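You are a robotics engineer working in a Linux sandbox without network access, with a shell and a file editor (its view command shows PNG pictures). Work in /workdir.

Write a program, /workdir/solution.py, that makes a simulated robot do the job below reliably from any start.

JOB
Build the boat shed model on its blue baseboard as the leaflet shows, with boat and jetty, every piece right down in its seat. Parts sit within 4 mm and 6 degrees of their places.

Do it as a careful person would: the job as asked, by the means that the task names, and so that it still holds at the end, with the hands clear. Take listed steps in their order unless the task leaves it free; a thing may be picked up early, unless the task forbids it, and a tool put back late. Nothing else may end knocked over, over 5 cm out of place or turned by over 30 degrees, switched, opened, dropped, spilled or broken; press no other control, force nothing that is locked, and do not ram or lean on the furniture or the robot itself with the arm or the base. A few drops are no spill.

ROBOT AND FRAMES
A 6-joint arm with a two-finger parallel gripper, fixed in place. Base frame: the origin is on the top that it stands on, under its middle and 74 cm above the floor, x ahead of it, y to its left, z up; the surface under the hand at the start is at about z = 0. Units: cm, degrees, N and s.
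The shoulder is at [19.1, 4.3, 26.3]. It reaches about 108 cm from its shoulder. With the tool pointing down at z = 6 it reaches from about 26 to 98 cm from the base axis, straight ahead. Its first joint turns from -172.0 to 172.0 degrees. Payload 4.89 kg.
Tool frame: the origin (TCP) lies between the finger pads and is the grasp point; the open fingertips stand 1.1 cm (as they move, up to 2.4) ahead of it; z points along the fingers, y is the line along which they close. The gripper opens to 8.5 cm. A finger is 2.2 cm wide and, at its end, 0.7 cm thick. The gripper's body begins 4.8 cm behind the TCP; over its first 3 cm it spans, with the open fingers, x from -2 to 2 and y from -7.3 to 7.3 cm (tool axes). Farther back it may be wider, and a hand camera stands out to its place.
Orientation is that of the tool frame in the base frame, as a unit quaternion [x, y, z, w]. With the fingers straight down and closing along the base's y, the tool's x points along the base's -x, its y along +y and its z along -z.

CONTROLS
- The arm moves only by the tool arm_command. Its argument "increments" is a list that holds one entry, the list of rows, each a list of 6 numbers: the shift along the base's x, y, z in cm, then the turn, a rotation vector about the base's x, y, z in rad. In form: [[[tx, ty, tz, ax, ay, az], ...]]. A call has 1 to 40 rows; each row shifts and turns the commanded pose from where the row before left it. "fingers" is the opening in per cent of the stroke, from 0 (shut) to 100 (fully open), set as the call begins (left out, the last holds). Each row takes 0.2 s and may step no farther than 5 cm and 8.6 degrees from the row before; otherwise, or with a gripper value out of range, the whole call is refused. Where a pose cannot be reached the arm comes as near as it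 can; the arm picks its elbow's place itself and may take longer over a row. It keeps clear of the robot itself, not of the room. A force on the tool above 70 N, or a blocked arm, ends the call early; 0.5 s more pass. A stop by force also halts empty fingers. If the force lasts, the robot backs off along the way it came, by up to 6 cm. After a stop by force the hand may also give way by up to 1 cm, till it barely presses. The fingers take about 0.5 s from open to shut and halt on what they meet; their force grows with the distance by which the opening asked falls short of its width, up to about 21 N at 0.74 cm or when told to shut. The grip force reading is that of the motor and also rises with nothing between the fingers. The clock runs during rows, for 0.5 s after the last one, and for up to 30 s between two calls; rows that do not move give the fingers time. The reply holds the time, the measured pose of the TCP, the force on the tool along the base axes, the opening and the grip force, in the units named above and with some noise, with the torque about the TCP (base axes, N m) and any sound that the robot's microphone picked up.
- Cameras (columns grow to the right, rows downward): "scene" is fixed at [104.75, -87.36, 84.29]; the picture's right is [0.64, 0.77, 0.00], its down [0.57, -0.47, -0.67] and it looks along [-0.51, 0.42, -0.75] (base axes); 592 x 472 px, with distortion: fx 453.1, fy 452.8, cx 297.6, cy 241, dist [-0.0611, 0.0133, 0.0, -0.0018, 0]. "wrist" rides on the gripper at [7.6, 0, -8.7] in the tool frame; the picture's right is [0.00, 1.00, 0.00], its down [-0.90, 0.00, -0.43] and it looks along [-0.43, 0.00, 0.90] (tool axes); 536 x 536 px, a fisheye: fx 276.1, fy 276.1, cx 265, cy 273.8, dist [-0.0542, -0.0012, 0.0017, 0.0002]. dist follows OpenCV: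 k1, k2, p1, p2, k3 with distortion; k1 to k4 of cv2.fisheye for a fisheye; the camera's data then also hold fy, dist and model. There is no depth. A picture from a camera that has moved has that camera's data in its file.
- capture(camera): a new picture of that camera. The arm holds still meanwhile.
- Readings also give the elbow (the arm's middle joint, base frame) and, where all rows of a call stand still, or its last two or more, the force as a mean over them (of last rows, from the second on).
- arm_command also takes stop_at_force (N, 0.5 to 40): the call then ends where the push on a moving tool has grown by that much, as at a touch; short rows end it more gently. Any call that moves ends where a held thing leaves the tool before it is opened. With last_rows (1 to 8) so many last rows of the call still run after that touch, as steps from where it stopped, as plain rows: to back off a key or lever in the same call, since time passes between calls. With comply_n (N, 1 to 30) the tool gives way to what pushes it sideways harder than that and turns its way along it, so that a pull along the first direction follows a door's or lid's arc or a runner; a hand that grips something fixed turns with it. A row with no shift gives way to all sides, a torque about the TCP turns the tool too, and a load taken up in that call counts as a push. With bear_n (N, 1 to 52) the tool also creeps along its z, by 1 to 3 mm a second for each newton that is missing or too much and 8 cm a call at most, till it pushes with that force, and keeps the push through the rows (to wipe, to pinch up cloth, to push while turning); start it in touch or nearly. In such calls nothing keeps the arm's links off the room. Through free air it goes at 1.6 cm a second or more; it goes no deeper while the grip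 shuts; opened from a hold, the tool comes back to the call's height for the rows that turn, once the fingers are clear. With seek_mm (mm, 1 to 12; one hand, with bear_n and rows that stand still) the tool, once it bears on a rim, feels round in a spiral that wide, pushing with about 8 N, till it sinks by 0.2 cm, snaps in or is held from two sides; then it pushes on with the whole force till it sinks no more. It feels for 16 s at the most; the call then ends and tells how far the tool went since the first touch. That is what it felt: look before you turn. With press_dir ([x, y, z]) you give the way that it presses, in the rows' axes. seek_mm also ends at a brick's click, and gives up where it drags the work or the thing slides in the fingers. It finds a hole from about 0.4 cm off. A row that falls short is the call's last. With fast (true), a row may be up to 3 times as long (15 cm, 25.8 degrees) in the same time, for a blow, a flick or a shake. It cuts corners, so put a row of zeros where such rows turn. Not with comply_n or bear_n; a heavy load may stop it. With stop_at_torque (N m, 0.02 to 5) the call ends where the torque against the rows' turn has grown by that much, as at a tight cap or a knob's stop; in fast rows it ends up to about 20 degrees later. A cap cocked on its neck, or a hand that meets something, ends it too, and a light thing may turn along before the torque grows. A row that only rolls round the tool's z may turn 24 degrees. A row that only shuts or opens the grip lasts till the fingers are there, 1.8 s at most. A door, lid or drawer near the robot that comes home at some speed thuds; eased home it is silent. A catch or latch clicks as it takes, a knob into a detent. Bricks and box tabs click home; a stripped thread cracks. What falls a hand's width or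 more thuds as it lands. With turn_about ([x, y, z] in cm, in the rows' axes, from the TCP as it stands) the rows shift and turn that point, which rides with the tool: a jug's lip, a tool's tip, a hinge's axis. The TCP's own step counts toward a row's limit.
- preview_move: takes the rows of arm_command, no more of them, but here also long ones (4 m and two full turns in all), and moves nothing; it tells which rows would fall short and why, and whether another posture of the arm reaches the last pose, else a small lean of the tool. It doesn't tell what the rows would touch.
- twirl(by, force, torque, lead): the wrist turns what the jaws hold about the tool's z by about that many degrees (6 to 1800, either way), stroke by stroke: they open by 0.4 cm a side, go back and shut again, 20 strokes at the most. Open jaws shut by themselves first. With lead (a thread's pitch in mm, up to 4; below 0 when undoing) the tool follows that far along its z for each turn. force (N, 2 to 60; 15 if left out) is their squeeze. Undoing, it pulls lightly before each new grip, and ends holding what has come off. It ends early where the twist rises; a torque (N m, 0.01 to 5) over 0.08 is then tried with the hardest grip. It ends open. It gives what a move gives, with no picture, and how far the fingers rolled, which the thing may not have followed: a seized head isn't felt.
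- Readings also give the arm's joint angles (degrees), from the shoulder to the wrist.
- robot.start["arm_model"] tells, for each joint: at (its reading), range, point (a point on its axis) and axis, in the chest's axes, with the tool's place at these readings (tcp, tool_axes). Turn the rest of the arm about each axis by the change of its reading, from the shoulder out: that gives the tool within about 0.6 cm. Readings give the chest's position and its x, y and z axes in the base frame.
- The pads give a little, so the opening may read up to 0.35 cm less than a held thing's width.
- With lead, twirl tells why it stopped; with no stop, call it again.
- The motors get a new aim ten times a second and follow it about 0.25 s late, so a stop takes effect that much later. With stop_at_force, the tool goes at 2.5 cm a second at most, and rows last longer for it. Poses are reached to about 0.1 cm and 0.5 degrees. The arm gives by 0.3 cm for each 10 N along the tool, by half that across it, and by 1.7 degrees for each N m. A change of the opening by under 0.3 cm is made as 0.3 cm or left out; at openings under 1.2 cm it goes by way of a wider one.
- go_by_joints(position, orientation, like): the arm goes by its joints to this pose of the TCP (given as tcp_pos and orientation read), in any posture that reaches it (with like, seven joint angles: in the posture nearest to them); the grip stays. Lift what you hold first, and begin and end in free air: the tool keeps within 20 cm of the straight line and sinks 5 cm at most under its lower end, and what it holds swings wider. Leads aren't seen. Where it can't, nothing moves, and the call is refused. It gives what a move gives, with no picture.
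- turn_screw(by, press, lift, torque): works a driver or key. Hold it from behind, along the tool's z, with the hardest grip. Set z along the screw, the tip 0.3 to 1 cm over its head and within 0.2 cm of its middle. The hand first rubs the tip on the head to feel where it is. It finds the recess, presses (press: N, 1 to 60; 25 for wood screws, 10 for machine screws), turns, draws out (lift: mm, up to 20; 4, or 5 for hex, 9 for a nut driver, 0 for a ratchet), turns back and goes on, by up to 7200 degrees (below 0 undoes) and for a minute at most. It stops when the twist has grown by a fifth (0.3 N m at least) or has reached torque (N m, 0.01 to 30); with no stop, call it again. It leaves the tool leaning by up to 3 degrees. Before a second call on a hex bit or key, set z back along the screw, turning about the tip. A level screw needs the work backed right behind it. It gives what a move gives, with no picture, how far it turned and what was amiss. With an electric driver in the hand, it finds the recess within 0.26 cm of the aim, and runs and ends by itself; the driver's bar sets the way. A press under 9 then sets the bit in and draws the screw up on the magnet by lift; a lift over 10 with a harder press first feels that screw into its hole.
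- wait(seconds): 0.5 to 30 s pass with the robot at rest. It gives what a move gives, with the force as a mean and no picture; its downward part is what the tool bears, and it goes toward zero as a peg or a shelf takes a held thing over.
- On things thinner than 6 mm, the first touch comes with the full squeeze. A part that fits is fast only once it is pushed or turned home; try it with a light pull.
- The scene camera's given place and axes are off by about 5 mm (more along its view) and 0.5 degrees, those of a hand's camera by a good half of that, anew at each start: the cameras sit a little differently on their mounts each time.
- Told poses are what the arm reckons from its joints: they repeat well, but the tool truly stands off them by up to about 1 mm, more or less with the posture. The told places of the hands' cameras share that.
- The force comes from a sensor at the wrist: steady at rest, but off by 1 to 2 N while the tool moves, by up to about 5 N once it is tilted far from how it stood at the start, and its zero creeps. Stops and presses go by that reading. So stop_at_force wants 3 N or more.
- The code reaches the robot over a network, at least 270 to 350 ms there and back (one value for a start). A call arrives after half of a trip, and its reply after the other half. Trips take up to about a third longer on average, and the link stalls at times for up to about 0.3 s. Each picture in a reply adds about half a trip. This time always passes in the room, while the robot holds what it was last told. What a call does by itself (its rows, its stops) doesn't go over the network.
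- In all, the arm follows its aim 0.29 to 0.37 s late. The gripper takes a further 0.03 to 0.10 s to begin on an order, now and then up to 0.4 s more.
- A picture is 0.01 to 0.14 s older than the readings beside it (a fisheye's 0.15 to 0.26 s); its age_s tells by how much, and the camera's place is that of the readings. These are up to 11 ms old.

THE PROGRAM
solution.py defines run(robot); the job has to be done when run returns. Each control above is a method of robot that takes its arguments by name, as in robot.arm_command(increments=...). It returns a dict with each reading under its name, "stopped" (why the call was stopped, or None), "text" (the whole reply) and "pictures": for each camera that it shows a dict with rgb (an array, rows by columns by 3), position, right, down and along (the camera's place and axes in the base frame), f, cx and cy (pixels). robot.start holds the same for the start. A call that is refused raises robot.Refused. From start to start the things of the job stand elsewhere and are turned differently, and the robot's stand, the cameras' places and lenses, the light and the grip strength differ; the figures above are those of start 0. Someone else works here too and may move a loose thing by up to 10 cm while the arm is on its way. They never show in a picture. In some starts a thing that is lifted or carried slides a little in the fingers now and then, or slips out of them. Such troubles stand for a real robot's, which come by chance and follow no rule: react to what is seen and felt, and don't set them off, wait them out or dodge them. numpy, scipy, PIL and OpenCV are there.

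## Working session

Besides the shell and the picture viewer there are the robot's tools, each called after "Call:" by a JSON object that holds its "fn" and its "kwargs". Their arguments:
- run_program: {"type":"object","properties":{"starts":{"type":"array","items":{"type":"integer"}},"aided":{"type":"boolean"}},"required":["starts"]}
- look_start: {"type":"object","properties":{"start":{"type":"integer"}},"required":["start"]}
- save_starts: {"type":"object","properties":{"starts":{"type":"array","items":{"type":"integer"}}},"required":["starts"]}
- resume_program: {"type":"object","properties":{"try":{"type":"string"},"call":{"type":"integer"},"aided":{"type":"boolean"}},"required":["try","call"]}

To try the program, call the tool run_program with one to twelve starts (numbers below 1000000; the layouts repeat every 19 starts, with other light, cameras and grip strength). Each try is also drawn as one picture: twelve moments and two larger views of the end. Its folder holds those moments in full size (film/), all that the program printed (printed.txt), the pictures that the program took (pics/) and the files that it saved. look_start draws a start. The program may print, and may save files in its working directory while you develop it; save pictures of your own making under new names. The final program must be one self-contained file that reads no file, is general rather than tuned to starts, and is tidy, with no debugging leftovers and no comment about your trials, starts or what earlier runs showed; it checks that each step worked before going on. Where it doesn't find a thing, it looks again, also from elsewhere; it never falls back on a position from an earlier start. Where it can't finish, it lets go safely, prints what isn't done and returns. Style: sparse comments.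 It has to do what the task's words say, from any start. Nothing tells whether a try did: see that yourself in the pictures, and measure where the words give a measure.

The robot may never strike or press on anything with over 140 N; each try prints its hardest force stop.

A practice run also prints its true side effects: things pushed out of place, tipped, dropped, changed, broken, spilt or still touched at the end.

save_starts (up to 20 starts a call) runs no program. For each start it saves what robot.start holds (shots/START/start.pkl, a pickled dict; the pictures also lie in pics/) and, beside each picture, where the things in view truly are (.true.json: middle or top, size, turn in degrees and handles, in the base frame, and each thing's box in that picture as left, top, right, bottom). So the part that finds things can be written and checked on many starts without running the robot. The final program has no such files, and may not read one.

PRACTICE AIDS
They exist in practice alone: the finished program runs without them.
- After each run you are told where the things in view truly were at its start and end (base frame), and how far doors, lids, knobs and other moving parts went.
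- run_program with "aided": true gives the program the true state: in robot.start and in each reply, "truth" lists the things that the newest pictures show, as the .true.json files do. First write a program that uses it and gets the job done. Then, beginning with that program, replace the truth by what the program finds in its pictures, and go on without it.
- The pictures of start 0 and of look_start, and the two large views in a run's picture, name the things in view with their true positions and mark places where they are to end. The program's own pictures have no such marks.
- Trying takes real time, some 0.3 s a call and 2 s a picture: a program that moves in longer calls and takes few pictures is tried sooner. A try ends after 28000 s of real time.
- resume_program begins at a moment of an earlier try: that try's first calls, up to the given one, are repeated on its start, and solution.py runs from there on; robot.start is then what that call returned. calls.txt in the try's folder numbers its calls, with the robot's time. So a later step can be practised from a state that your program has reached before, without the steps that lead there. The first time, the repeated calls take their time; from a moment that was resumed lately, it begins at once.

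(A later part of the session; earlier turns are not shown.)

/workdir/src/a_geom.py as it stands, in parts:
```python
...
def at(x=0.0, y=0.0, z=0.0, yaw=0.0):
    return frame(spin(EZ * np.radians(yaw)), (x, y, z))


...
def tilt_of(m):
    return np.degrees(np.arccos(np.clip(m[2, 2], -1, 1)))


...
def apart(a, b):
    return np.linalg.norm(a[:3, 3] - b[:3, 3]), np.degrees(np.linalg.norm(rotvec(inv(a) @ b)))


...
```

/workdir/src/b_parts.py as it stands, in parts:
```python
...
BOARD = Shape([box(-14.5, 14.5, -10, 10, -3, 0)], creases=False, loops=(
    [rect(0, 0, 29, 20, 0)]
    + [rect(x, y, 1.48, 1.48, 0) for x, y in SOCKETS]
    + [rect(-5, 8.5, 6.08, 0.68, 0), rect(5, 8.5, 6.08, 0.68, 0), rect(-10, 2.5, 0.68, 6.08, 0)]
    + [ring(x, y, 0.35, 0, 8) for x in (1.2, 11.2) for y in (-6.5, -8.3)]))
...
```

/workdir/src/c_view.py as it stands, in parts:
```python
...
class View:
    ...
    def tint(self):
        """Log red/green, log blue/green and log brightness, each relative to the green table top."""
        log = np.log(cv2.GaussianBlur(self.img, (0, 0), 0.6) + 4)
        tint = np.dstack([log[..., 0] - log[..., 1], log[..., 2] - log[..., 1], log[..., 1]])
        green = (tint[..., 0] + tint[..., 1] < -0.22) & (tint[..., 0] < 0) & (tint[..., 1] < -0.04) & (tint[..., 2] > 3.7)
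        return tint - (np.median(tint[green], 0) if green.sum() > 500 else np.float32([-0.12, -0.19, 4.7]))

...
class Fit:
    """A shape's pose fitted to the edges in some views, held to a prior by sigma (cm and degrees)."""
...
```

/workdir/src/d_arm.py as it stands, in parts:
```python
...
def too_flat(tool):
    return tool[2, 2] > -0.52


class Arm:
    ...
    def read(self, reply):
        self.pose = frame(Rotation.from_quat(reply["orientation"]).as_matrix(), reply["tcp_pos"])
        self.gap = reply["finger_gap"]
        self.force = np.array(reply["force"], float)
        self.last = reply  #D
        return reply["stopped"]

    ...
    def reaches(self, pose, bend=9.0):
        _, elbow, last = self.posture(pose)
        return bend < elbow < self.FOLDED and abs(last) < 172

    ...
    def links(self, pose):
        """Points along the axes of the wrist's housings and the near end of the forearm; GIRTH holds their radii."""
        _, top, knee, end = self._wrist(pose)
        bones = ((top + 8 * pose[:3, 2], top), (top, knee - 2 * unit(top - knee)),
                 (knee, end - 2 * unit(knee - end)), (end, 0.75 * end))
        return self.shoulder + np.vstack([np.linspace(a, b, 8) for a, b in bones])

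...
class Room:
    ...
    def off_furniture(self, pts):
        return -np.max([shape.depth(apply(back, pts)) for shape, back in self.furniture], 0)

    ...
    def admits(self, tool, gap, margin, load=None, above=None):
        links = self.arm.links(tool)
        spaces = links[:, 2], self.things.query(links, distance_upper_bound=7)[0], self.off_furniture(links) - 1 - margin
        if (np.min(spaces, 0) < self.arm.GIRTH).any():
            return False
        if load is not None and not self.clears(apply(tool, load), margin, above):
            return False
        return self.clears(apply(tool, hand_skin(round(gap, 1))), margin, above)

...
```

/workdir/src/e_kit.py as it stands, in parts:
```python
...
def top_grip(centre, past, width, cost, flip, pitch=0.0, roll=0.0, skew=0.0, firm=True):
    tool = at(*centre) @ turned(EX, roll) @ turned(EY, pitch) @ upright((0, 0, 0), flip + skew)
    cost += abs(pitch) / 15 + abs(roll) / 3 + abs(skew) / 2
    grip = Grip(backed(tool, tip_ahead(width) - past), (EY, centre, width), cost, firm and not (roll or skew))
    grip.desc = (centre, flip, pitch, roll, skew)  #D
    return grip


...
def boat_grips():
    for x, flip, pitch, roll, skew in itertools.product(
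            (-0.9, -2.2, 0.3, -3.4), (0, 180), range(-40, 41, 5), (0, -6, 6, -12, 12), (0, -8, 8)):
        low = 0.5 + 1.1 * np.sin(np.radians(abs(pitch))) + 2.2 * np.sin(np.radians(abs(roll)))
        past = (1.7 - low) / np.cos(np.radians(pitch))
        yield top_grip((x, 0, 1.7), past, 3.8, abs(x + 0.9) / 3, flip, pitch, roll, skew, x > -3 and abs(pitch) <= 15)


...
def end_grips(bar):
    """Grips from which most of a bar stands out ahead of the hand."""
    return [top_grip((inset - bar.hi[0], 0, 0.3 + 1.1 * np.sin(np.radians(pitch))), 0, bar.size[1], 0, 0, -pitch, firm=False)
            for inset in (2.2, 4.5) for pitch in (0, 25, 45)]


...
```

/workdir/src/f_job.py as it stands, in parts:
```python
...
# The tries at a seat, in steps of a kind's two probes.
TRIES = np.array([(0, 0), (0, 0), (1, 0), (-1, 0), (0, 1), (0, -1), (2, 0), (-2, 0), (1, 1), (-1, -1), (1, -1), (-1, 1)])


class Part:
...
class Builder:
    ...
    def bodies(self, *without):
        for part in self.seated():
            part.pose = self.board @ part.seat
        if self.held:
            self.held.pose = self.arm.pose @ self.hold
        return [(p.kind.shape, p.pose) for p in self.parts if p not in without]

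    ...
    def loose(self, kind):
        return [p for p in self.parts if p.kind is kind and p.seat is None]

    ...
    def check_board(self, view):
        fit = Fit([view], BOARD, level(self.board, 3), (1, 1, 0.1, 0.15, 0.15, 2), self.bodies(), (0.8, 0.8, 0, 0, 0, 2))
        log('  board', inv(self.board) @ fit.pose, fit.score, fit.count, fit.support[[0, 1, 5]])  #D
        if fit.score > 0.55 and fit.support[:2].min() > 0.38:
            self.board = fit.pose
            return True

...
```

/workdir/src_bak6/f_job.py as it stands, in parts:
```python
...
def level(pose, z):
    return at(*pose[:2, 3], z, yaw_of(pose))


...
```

```bash
cd /workdir && sed -n 400,770p src/f_job.py; cat exp/e9.py exp/dbg.py
```

```text
        yield from self.ranked(part, seat, kind.grips, kind.turns[:max(1, len(kind.turns) // 2)])
        yield from self.ranked(part, seat, kind.odd_grips(tuple(part.pose[2, :3].round(2))), kind.turns[:1])

    def first_allowed(self, part, plans):
        arm = self.arm
        for plan in itertools.islice(plans, 24):
            tool = part.pose @ plan.turn @ plan.grip.tool
            above = arm.drawn_in(shifted(tool, EZ * 12 + arm.outward(tool[:3, 3]) * 8))
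            if arm.allows(arm.path(arm.pose, above, 20, 45) + [backed(tool, 4), backed(tool, -0.2)]):
                return plan

    def clear_of(self, part, tool):
        """The tool drawn back along its axis till the fingers are off the part."""
        while part.kind.shape.depth(apply(inv(part.pose) @ tool, hand_skin(0.0))).max() > -1.3:
            tool = backed(tool, 0.3)
        return tool

    def hovers(self, part, tool, gap, lowest):
        """Poses over a grip from which the camera sees the part."""
        room, near, out = self.room(), self.clear_of(part, tool), self.arm.outward(tool[:3, 3])
        for rise in np.arange(max(0.3, lowest - near[2, 3]), 30):
            pose = self.arm.drawn_in(shifted(near, EZ * rise))
            if room.admits(pose, gap, 0.8):
                break
        return [pose] + [self.arm.drawn_in(shifted(pose, out * far)) for far in (3, 6)]

    def pick(self, part, plan):
        arm, (_, turn, grip, gap, self.direct) = self.arm, plan
        log('plan', part.kind.name, grip.desc, gap, self.direct)  #D
        for lowest in (self.built_height() + 4, 0):
            goals = self.hovers(part, part.pose @ turn @ grip.tool, max(gap, 6.0), lowest)
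            if lowest or apart(goals[0], arm.pose)[0] > 3:
                self.travel(*goals, gap=max(gap, 6.0))
                self.refit(part, arm.look())
        tool = part.pose @ turn @ grip.tool
        near = self.clear_of(part, tool)
        self.checked(arm.go(arm.drawn_in(raised(near, max(near[2, 3], arm.pose[2, 3]))), gap=gap, rest=3))
        if arm.follow(arm.path(arm.pose, near, 0.5) + arm.path(near, tool, 0.5), stop_at_force=6):
            arm.go(near, 0.5)
            self.lose(part, "could not be reached without touching something")
        hold = inv(arm.pose) @ part.pose @ turn
        arm.grip(0)
        log('gripped', arm.gap, arm.force, inv(grip.tool) @ inv(hold))  #D
        if abs(arm.gap - grip.width) > 0.4:
            arm.grip(gap)
            arm.go(near, 0.5)
            self.lose(part, "was missed by the fingers")
        across = hold[:3, :3] @ grip.axis
        turn = swing(across, EY * np.sign(across[1]))
        squared = about(EZ * (tip_ahead(grip.width) - 1), turn) @ hold
        self.held, self.width, tilt = part, arm.gap, tilt_of(part.pose)
        self.hold = self.gripped = shifted(squared, -EY * apply(squared, grip.centre)[1])
        self.checked(arm.go(arm.drawn_in(shifted(arm.aim, (part.pose[:3, 2] if tilt < 20 else EZ) * 3.0)), 0.5))
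        if tilt > 2 or apart(turn, np.eye(4))[1] > 3:
            self.measure_hold([self.hold, hold])

    # -------- carrying and setting down

    def pads(self):
        """The place between the pads, with y across them and z as near to straight down as that allows."""
        tool = self.arm.pose @ at(z=tip_ahead(self.width) - 1)
        return tool @ turned(EY, np.degrees(np.arctan2(-tool[2, 0], -tool[2, 2])))

    def measure_hold(self, guesses):
        """Finds how the part sits in the fingers when it may have shifted or turned in any way."""
        part, view, pads = self.held, self.arm.look(), self.pads()
        fits = [Fit([view], part.kind.shape, self.arm.pose @ guess, (0.3, 0.2, 0.4, 3, 4, 3), self.surroundings(part),
                    (0.5, 0.4, 0.8, 6, 8, 4), pads) for guess in guesses]
        fit = max(fits, key=lambda f: f.score)
        for f in fits: log('  measured', offset(pads, f.pose @ inv(part.pose) @ pads) * (1, 1, 1, 57, 57, 57), f.score, f.count)  #D
        if fit.score > 0.5:
            self.hold = self.gripped = inv(self.arm.pose) @ fit.pose

    def check_hold(self, view):
        """Follows the part as it slides down or swings between the pads."""
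        part, pads, pose = self.held, self.pads(), self.arm.pose @ self.gripped
        others = self.surroundings(part)
        steady, swung = (Fit([view], part.kind.shape, pose, (0.05, 0.08, 0.5, 0.15, pitch, 0.15), others,
                             (0, 0.15, 1.0, 0, span, 0), pads) for pitch, span in ((0.35, 0), (4, 10)))
        for f in steady, swung: log('  hold', offset(pads, f.pose @ inv(pose) @ pads) * (1, 1, 1, 57, 57, 57), f.score, f.count, f.support[[0, 2, 4]])  #D
        in_sight = not view.hidden(apply(pose, part.kind.keys), others, 0).all()
        fit = swung if in_sight and swung.score > steady.score and swung.support[4] > steady.support[4] + 0.2 else steady
        if fit.score > 0.5:
            self.hold = inv(self.arm.pose) @ fit.pose
            if fit is swung or apart(fit.pose, pose)[0] > 0.3:
                self.gripped = self.hold
                log('SLID')  #D

    def release(self):
        arm, part = self.arm, self.held
        self.bodies()
        arm.grip(self.width + 0.9)
        self.held = None
        arm.slide((self.clear_of(part, arm.aim) - arm.aim)[:3, 3], 0.6, rest=2)

    def places(self):
        """Poses on the bare table in which the hand can leave its part, the best for a new grip first."""
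        part, room = self.held, self.room()
        kind, found = part.kind, []
        seat = next(STEPS[k][1] for k in self.steps_left() if STEPS[k][0] is kind)
        for (rank, stance), (x, y) in itertools.product(kind.stances, self.table.spots):
            if len(found) > 15 or found and found[0][1] < rank:
                break
            for yaw in range(0, 360, 30):
                pose = at(x, y, 0, yaw) @ stance
                outline, tool = apply(pose, kind.shape.skin), shifted(pose @ inv(self.hold), EZ * 0.5)
                if (self.table.bare(outline).all() and not room.height(outline, 4).any()
                        and self.opening(room, tool, self.width)):
                    onward = next(self.plans(Part(kind, pose), seat), None)
                    found.append(((onward.cost if onward else 99) + abs(self.arm.posture(tool)[2]) / 200, rank, pose))
        log('places', [(round(c, 1), r) for c, r, _ in found])  #D
        return [pose for _, _, pose in sorted(found, key=lambda f: f[0])]

    def set_down(self, places=None):
        """Leaves the held part on the table, as near to upright as the grip allows."""
        arm, part = self.arm, self.held
        places = places or self.places()
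        place = places[self.travel(*[shifted(p @ inv(self.hold), EZ * 3) for p in places[:8]])]
        self.measure_hold([self.hold])
        self.checked(arm.go(shifted(place @ inv(self.hold), EZ * 1.0), 0.5, stop_at_force=5))
        touched = arm.slide(-EZ * 2.2, 0.07, stop_at_force=4)
        self.check_grip()
        log('staged', inv(place) @ arm.pose @ self.hold, place, touched, arm.force)  #D
        if not touched:
            self.table.spots = [s for s in self.table.spots if np.linalg.norm(s - place[:2, 3]) > 3]
            raise Failed(f"there is no firm place to set the {part.kind.name} down")
        self.release()
        part.pose = place

    # -------- fetching a part that no grip reaches

    def stroke(self, part, bar, hold):
        """The cost and the hand's poses of the best push toward the middle of the arm's reach with a held bar's side."""
        arm, shape, middle = self.arm, bar.kind.shape, part.middle * (1, 1, 0)
        full, rest = self.room(bar), self.room(bar, part)
        outline, load, found = apply(part.pose, part.kind.shape.skin) * (1, 1, 0), apply(hold, shape.skin), []
        bearing = heading(arm.outward(middle)) + 180 * (np.linalg.norm(middle - arm.shoulder) < 60)
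        for side, angle, overlap, roll in itertools.product((1, -1), range(20, 70, 8), (6, 4.5, 3), (0, 15, 30)):
            slant = at(yaw=bearing + side * angle)
            corner = outline[(side * outline @ slant[:3, 1]).argmin()]
            tip = at(*corner) @ slant @ at(overlap, -2.0 * side) @ turned(EY, roll / 6) @ turned(EX, -side * roll)
            first = tip @ at(-shape.hi[0]) @ inv(hold)
            first = shifted(first, EZ * (0.5 - apply(first, load)[:, 2].min()))
            if too_flat(first) or not (arm.reaches(first, 14) and full.admits(first, shape.size[1], 0.6, load, above=0.2)):
                continue
            way, poses = apply(at(yaw=bearing + side * (angle + 110)), EX), []
            for pull in range(11):
                tool, pushed = shifted(first, way * pull), outline + way * max(0, pull - 2)
                if not (arm.reaches(tool) and rest.admits(tool, shape.size[1], 0.4, load, above=0.2)
                        and self.table.holds(pushed)):
                    break
                poses.append(tool)
            if len(poses) > 4:
                bare = self.table.bare(np.vstack([apply(tool, load[::20]) for tool in poses] + [pushed]))
                gain = (len(poses) - 3) * np.sin(np.radians(angle + 10))
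                found.append((roll / 20 - gain - overlap / 3 - 5 * bare.mean(), poses))
        return min(found, key=lambda stroke: stroke[0], default=(0, None))

    def rake_for(self, part):
        """A beam or purlin that lies on the table, a plan for taking it by one end, and the stroke to make with it."""
        for bar in self.loose(beam) + self.loose(roof_purlin):
            if bar is not part and tilt_of(bar.pose) < 2 and bar.pose[2, 3] < 0.5:
                strokes = {}
                for grip in end_grips(bar.kind.shape):
                    grip.cost, strokes[grip] = self.stroke(part, bar, inv(grip.tool))
                grips = sorted(filter(strokes.get, strokes), key=lambda g: g.cost)
                plan = self.first_allowed(bar, self.ranked(bar, None, grips, bar.kind.turns))
                if plan:
                    return bar, plan, strokes[plan.grip]
        self.lose(part, "lies where the hand cannot take it")

    def rake(self, part):
        arm = self.arm
        self.refit(part, self.look_from(part.middle, max(16, self.built_height() + 4), 150))
        bar, plan, (first, *rest) = self.rake_for(part)
        self.pick(bar, plan)
        home = level(arm.pose @ self.hold, 0)
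        log('rake', first @ self.hold, rest[-1] @ self.hold, len(rest))  #D
        self.travel(arm.drawn_in(shifted(first, EZ * 5)))
        if not arm.go(first, 0.4, stop_at_force=5):
            arm.follow(rest, stop_at_force=6)
            push = (arm.pose - first)[:3, 3] * (1, 1, 0)
            arm.slide(-unit(push) * min(3.5, np.linalg.norm(push)), 0.7)
            part.pose = shifted(part.pose, push / 2)
        self.rise()
        self.set_down([home])
        self.lose(part, "had to be pushed nearer")

    # -------- seating

    def over(self, seat, height):
        return self.board @ at(z=height) @ seat @ inv(self.hold)

    def left(self, seat, hold):
        """How far the held part's key points are above their places in the seat."""
        keys = self.held.kind.keys
        log('   left', (apply(inv(self.board) @ self.arm.pose @ hold, keys) - apply(seat, keys)).ravel(), self.arm.force)  #D
        return (apply(inv(self.board) @ self.arm.pose @ hold, keys) - apply(seat, keys))[:, 2]

    def observe(self):
        self.check_grip()
        view = self.arm.look()
        self.check_hold(view)
        if not self.check_board(view):
            self.board_in_doubt = True
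            raise Failed("the baseboard is not where it was")
        return view

    def notch_shift(self, view, seat):
        """Where to aim a purlin: at the notches as the trusses stand, and a little up the roof, which guides it in."""
        notch, shifts = seat[:3, 3] + EZ, []
        for part in [p for p in self.seated() if p.kind is roof_truss]:
            fit = Fit([view], TRUSS, self.board @ part.seat, (0.1, 0.1, 0.01, 0.5, 0.01, 0.6), self.surroundings(part))
            point = np.r_[part.seat[0, 3], notch[1:]]
            if fit.count > 60 and fit.score > 0.6:
                shifts.append(apply(inv(self.board) @ fit.pose @ inv(part.seat), point) - point)
        log('   notches', *shifts)  #D
        return np.mean(shifts or [np.zeros(3)], 0)[:2] + (0, 0.12 * np.sign(RIDGE - notch[1]))

    def lower(self, seat, short, aside):
        """One try at putting the held part home from above the model; tells whether it went in."""
        arm, kind, high = self.arm, self.held.kind, self.arm.aim[2, 3]
        self.observe()
        self.checked(arm.go(raised(self.over(seat, 0), high)))
        self.checked(arm.go(self.over(seat, kind.entry + 0.5), 0.4, stop_at_force=5))
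        view = self.observe()
        aim = (at(*self.notch_shift(view, seat)) @ seat if kind is roof_purlin else seat) @ at(*aside)
        arm.trim(self.over(aim, kind.entry + 0.25), apply(self.hold, kind.keys), 0.05)
        arm.slide(-EZ * (self.left(seat, self.hold).mean() - (short or -0.8)), 0.06, stop_at_force=6)
        left = self.left(seat, self.hold).mean()
        if short + 0.15 < left < kind.entry - 0.3:
            arm.slide(-EZ * (left - (short or -0.8)), 0.06, stop_at_force=9)
        felt = self.left(seat, self.hold)
        self.observe()
        left = self.left(seat, self.hold)
        if max(felt.max(), left.max()) < short + 0.25 or self.left(seat, self.gripped).max() < short + 0.2:
            return True
        log('NOT IN')  #D
        self.checked(arm.slide(EZ * (high - arm.aim[2, 3]), 0.4))

    def insert(self, step):
        arm, part = self.arm, self.held
        kind, seat = STEPS[step]
        targets = list(self.targets(self.room(), kind, self.hold, self.width, seat))
        if not targets:
            return self.set_down()
        seat, short = min(targets, key=lambda t: t[1] + abs(arm.posture(self.over(t[0], 0))[2]) / 2000)
        log('insert', step, short)  #D
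        self.travel(self.over(seat, max(self.built_height() - 3 - seat[2, 3], kind.entry) + 1.8))
        for aside in itertools.islice(self.tries[step], len(TRIES)):
            if self.lower(seat, short, aside @ kind.probes):
                break
        else:
            self.model_in_doubt = True
            raise Failed(f"the {kind.name} would not go into its seat")
        self.release()
        part.step, part.seat = step, seat
        view = arm.look()
        seen = self.check_board(view) and self.sits(part, [view], (0.05, 0.05, 0.5, 0.3, 1, 0.5))
        # A purlin can hang on a notch at the end that this view does not show.
        self.model_in_doubt = not seen or kind is roof_purlin

    def sits(self, part, views, sigma):
        """Whether the views show the part right down in its seat, as far as they show it."""
        seat, shape, others = self.board @ part.seat, part.kind.shape, self.surroundings(part)
        fit = max(Fit(views, shape, seat, (0.08, 0.08, 0.04, 0.4, 0.3, 0.5), others),
                  Fit(views, shape, seat, sigma, others, np.multiply(sigma, 1.6)), key=lambda f: f.evidence)
        off = np.linalg.norm(apply(fit.pose, part.kind.keys) - apply(seat, part.kind.keys), axis=1).max()
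        log('  sits', part.kind.name, inv(seat) @ fit.pose, fit.score, fit.count, off)  #D
        return fit.count < 40 or fit.score > 0.45 and off < 0.35

    def covered(self, part):
        pts = apply(part.pose, part.kind.core)
        return (self.room(part).height(pts) > pts[:, 2].max() + 0.6).mean() > 0.15

    def inspect(self):
        """Checks, from four sides, the seated parts that are not built over."""
        views = self.look_around(self.board[:3, 3], self.built_height() + 9)
        if not any([self.check_board(view) for view in views]):
            self.board_in_doubt = True
            raise Failed("the baseboard is not where it was")
        for part in sorted(self.seated(), key=lambda p: -p.step):
            if not self.covered(part) and not self.sits(part, views, (0.3, 0.3, 0.5, 1.5, 1.5, 1.5)):
                self.lose(part, "is not down in its seat")
        self.model_in_doubt = False

    def advance(self):
        """Does the next thing that the job needs."""
        self.check_grip()
        if self.board_in_doubt:
            return self.regain_board()
        if self.held and self.model_in_doubt:
            return self.set_down()
        if self.missing:
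            return self.regain(self.missing)
        if self.model_in_doubt:
            return self.inspect()
        step = self.steps_left()[0]
        kind, seat = STEPS[step]
        if self.held:
            return self.insert(step) if self.direct else self.set_down()
        if not self.loose(kind):
            self.survey(fallen=True)
        if not self.loose(kind):
            raise NotFound(f"no {kind.name} was found")
        parts = sorted(self.loose(kind), key=lambda p: (tilt_of(p.pose) < 2, np.linalg.norm(p.middle - self.board[:3, 3])))
        for part in parts:
            plan = self.first_allowed(part, self.plans(part, seat))
            if plan:
                return self.pick(part, plan)
        self.rake(parts[0])

    def build(self):
        self.calibrate()
        self.survey(fallen=False)
        fewest, moves = len(STEPS), 0
        while self.steps_left() or self.model_in_doubt:
            moves += 1
            if moves > 30:
                raise Failed("the work does not get on")
            try:
                self.advance()
            except Failed as failure:
                log('TROUBLE', failure)  #D
                self.setbacks += 1
                if self.setbacks > 10:
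                    raise
                self.rise()
            if len(self.steps_left()) < fewest:
                fewest, moves, self.setbacks = len(self.steps_left()), 0, 0

    def withdraw(self):
        """Puts down whatever the hand still holds and leaves the work clear."""
        arm = self.arm
        arm.aim = arm.pose
        self.rise()
        with contextlib.suppress(Failed):
            if self.held:
                self.set_down()
        if self.held:
            arm.slide(-EZ * (arm.pose[2, 3] - 2), 0.3, stop_at_force=3)
            self.release()
        self.rise()
        with contextlib.suppress(Failed):
            self.travel(self.home, self.vantage(arm.pose[:3, 3], 40, 0), gap=8.5)


def run(robot):
    builder = Builder(robot)
    try:
        builder.build()
    except (Failed, NotFound, robot.Refused) as failure:
        print(f"Stopped: {failure}.")
    builder.withdraw()
    left = collections.Counter(STEPS[k][0].name for k in builder.steps_left())
    if left:
        print("Not in place:", ", ".join(f"{name} ({n})" for name, n in left.items()))
    elif builder.model_in_doubt:
        print("All parts are placed, but the finished model could not be checked.")
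    else:
        print("The boat shed is built.")


import pickle,traceback
def near(a,p,r=4): return [t for t in a.robot.truth or [] if p.kind.name.replace('purlin','roof beam') in t['name'] and np.linalg.norm(t['centre']-p.middle)<r]
_run=run; _init=Builder.__init__; _B=[]; _L=[]
def init(b,robot):
    _init(b,robot); _B.append(b); a=b.arm; look=a.look
    def look2():
        v=look(); _L.append((a.pose,a.gap,b.hold if b.held else None,b.board,[(p.kind.name,p.pose,p.step,p.seat,p is b.held) for p in b.parts],[m for _,m in b.racks]))
        if b.held and robot.truth:
            b.bodies()
            for t in near(a,b.held)[:1]: log('  truth-est',(t['centre']-b.held.middle)@a.pose[:3,:3],'tilt',t['tilt'],tilt_of(b.held.pose))
        return v
    a.look=look2
Builder.__init__=init
_log=log
def log(*a):
    _log(*a)
    if a[0]=='TROUBLE': print('#%d'%_calls[0],a[1])
def run(robot):
    try: _run(Counted(robot))
    except Exception as e: print('CRASH',repr(e)); log(traceback.format_exc())
    b=_B[0]; pickle.dump((_L,b.arm.mount,b.board),open('log.pkl','wb'))


import time as _time
np.set_printoptions(precision=2,suppress=True,linewidth=200)
_t0=_time.time(); _logf=open('log.txt','w'); _arm=[]
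def desc(m): return '[%.2f %.2f %.2f | yaw %.1f tilt %.1f %.1f]'%(*m[:3,3],yaw_of(m),*np.degrees(m[:2,2]))
def log(*a):
    a=[('%.2f'%x if isinstance(x,(float,np.floating)) else desc(x) if isinstance(x,np.ndarray) and x.shape==(4,4) else x) for x in a]
    print('%4.0f'%(_time.time()-_t0),'#%d'%_calls[0],*a,file=_logf,flush=True)
_calls=[0]
class Counted:
    def __init__(s,r): s.r=r; s.start=r.start; s.Refused=r.Refused; s.truth=r.start.get('truth')
    def __getattr__(s,n):
        def f(**k):
            _calls[0]+=1; o=getattr(s.r,n)(**k)
            if 'truth' in o and n=='capture': s.truth=o['truth']
            if 'leant' in o.get('text',''): log('TROUBLE','LEANT '+[l for l in o['text'].split('\n') if 'leant' in l][0])
            return o
        return f
```

```bash
cd /workdir && python3 - <<'EOF'
import re
def sub(f,a,b):
    s=open(f).read(); assert s.count(a)==1,(f,a,s.count(a)); open(f,'w').write(s.replace(a,b))
sub('src/c_view.py','''        green = (tint[..., 0] + tint[..., 1] < -0.22) & (tint[..., 0] < 0) & (tint[..., 1] < -0.04) & (tint[..., 2] > 3.7)
''','''        red, blue, bright = np.moveaxis(tint, -1, 0)
        green = (red + blue < -0.22) & (red < 0) & (blue < -0.04) & (bright > 3.7)
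''')
sub('src/d_arm.py','''        self.force = np.array(reply["force"], float)
''','''        self.force = np.array(reply["force"], float)  #D
''')
sub('src/d_arm.py','''        spaces = links[:, 2], self.things.query(links, distance_upper_bound=7)[0], self.off_furniture(links) - 1 - margin
        if (np.min(spaces, 0) < self.arm.GIRTH).any():
''','''        off_things = self.things.query(links, distance_upper_bound=7)[0]
        if (np.min([links[:, 2], off_things, self.off_furniture(links) - 1 - margin], 0) < self.arm.GIRTH).any():
''')
sub('src/e_kit.py','''    for x, flip, pitch, roll, skew in itertools.product(
            (0, -1.8, 1.8, -3.6, 3.6, -5.2, 5.2, -6.2, 6.2), (0, 180), range(-48, 49, 6), range(-45, 46, 5), (0, -8, 8)):
''','''    places = (0, -1.8, 1.8, -3.6, 3.6, -5.2, 5.2, -6.2, 6.2)
    for x, flip, pitch, roll, skew in itertools.product(
            places, (0, 180), range(-48, 49, 6), range(-45, 46, 5), (0, -8, 8)):
''')
sub('src/e_kit.py','''    return [top_grip((inset - bar.hi[0], 0, 0.3 + 1.1 * np.sin(np.radians(pitch))), 0, bar.size[1], 0, 0, -pitch, firm=False)
            for inset in (2.2, 4.5) for pitch in (0, 25, 45)]
''','''    for inset, pitch in itertools.product((2.2, 4.5), (0, 25, 45)):
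        centre = inset - bar.hi[0], 0, 0.3 + 1.1 * np.sin(np.radians(pitch))
        yield top_grip(centre, 0, bar.size[1], 0, 0, -pitch, firm=False)
''')
sub('src/f_job.py','''TRIES = np.array([(0, 0), (0, 0), (1, 0), (-1, 0), (0, 1), (0, -1), (2, 0), (-2, 0), (1, 1), (-1, -1), (1, -1), (-1, 1)])
''','''TRIES = np.array([(0, 0), (0, 0), (1, 0), (-1, 0), (0, 1), (0, -1),
                  (2, 0), (-2, 0), (1, 1), (-1, -1), (1, -1), (-1, 1)])
''')
sub('src/f_job.py','''        fit = Fit([view], BOARD, level(self.board, 3), (1, 1, 0.1, 0.15, 0.15, 2), self.bodies(), (0.8, 0.8, 0, 0, 0, 2))
''','''        guess = level(self.board, 3)
        fit = Fit([view], BOARD, guess, (1, 1, 0.1, 0.15, 0.15, 2), self.bodies(), (0.8, 0.8, 0, 0, 0, 2))
''')
sub('src/f_job.py','''        fit = swung if in_sight and swung.score > steady.score and swung.support[4] > steady.support[4] + 0.2 else steady
''','''        better = swung.score > steady.score and swung.support[4] > steady.support[4] + 0.2
        fit = swung if in_sight and better else steady
''')
sub('src/f_job.py','''        """The cost and the hand's poses of the best push toward the middle of the arm's reach with a held bar's side."""
''','''        """The cost and the hand's poses of the best push into the arm's reach with the side of a held bar."""
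''')
sub('src/f_job.py','''            if too_flat(first) or not (arm.reaches(first, 14) and full.admits(first, shape.size[1], 0.6, load, above=0.2)):
                continue
''','''            if too_flat(first) or not arm.reaches(first, 14) or not full.admits(first, shape.size[1], 0.6, load, 0.2):
                continue
''')
sub('src/f_job.py','''        parts = sorted(self.loose(kind), key=lambda p: (tilt_of(p.pose) < 2, np.linalg.norm(p.middle - self.board[:3, 3])))
''','''        parts = sorted(self.loose(kind), key=lambda p: (tilt_of(p.pose) < 2, apart(at(*p.middle), self.board)[0]))
''')
EOF
./build.sh final && python3 chk.py; ./build.sh exp/e9.py; ls runs | tail -15
```

```text
unused def run
1857 lines
[]
027_start74
028_start74
029_start100
029_start101
029_start102
029_start103
029_start104
029_start78
029_start94
029_start95
029_start96
029_start97
029_start98
029_start99
030_start95
```

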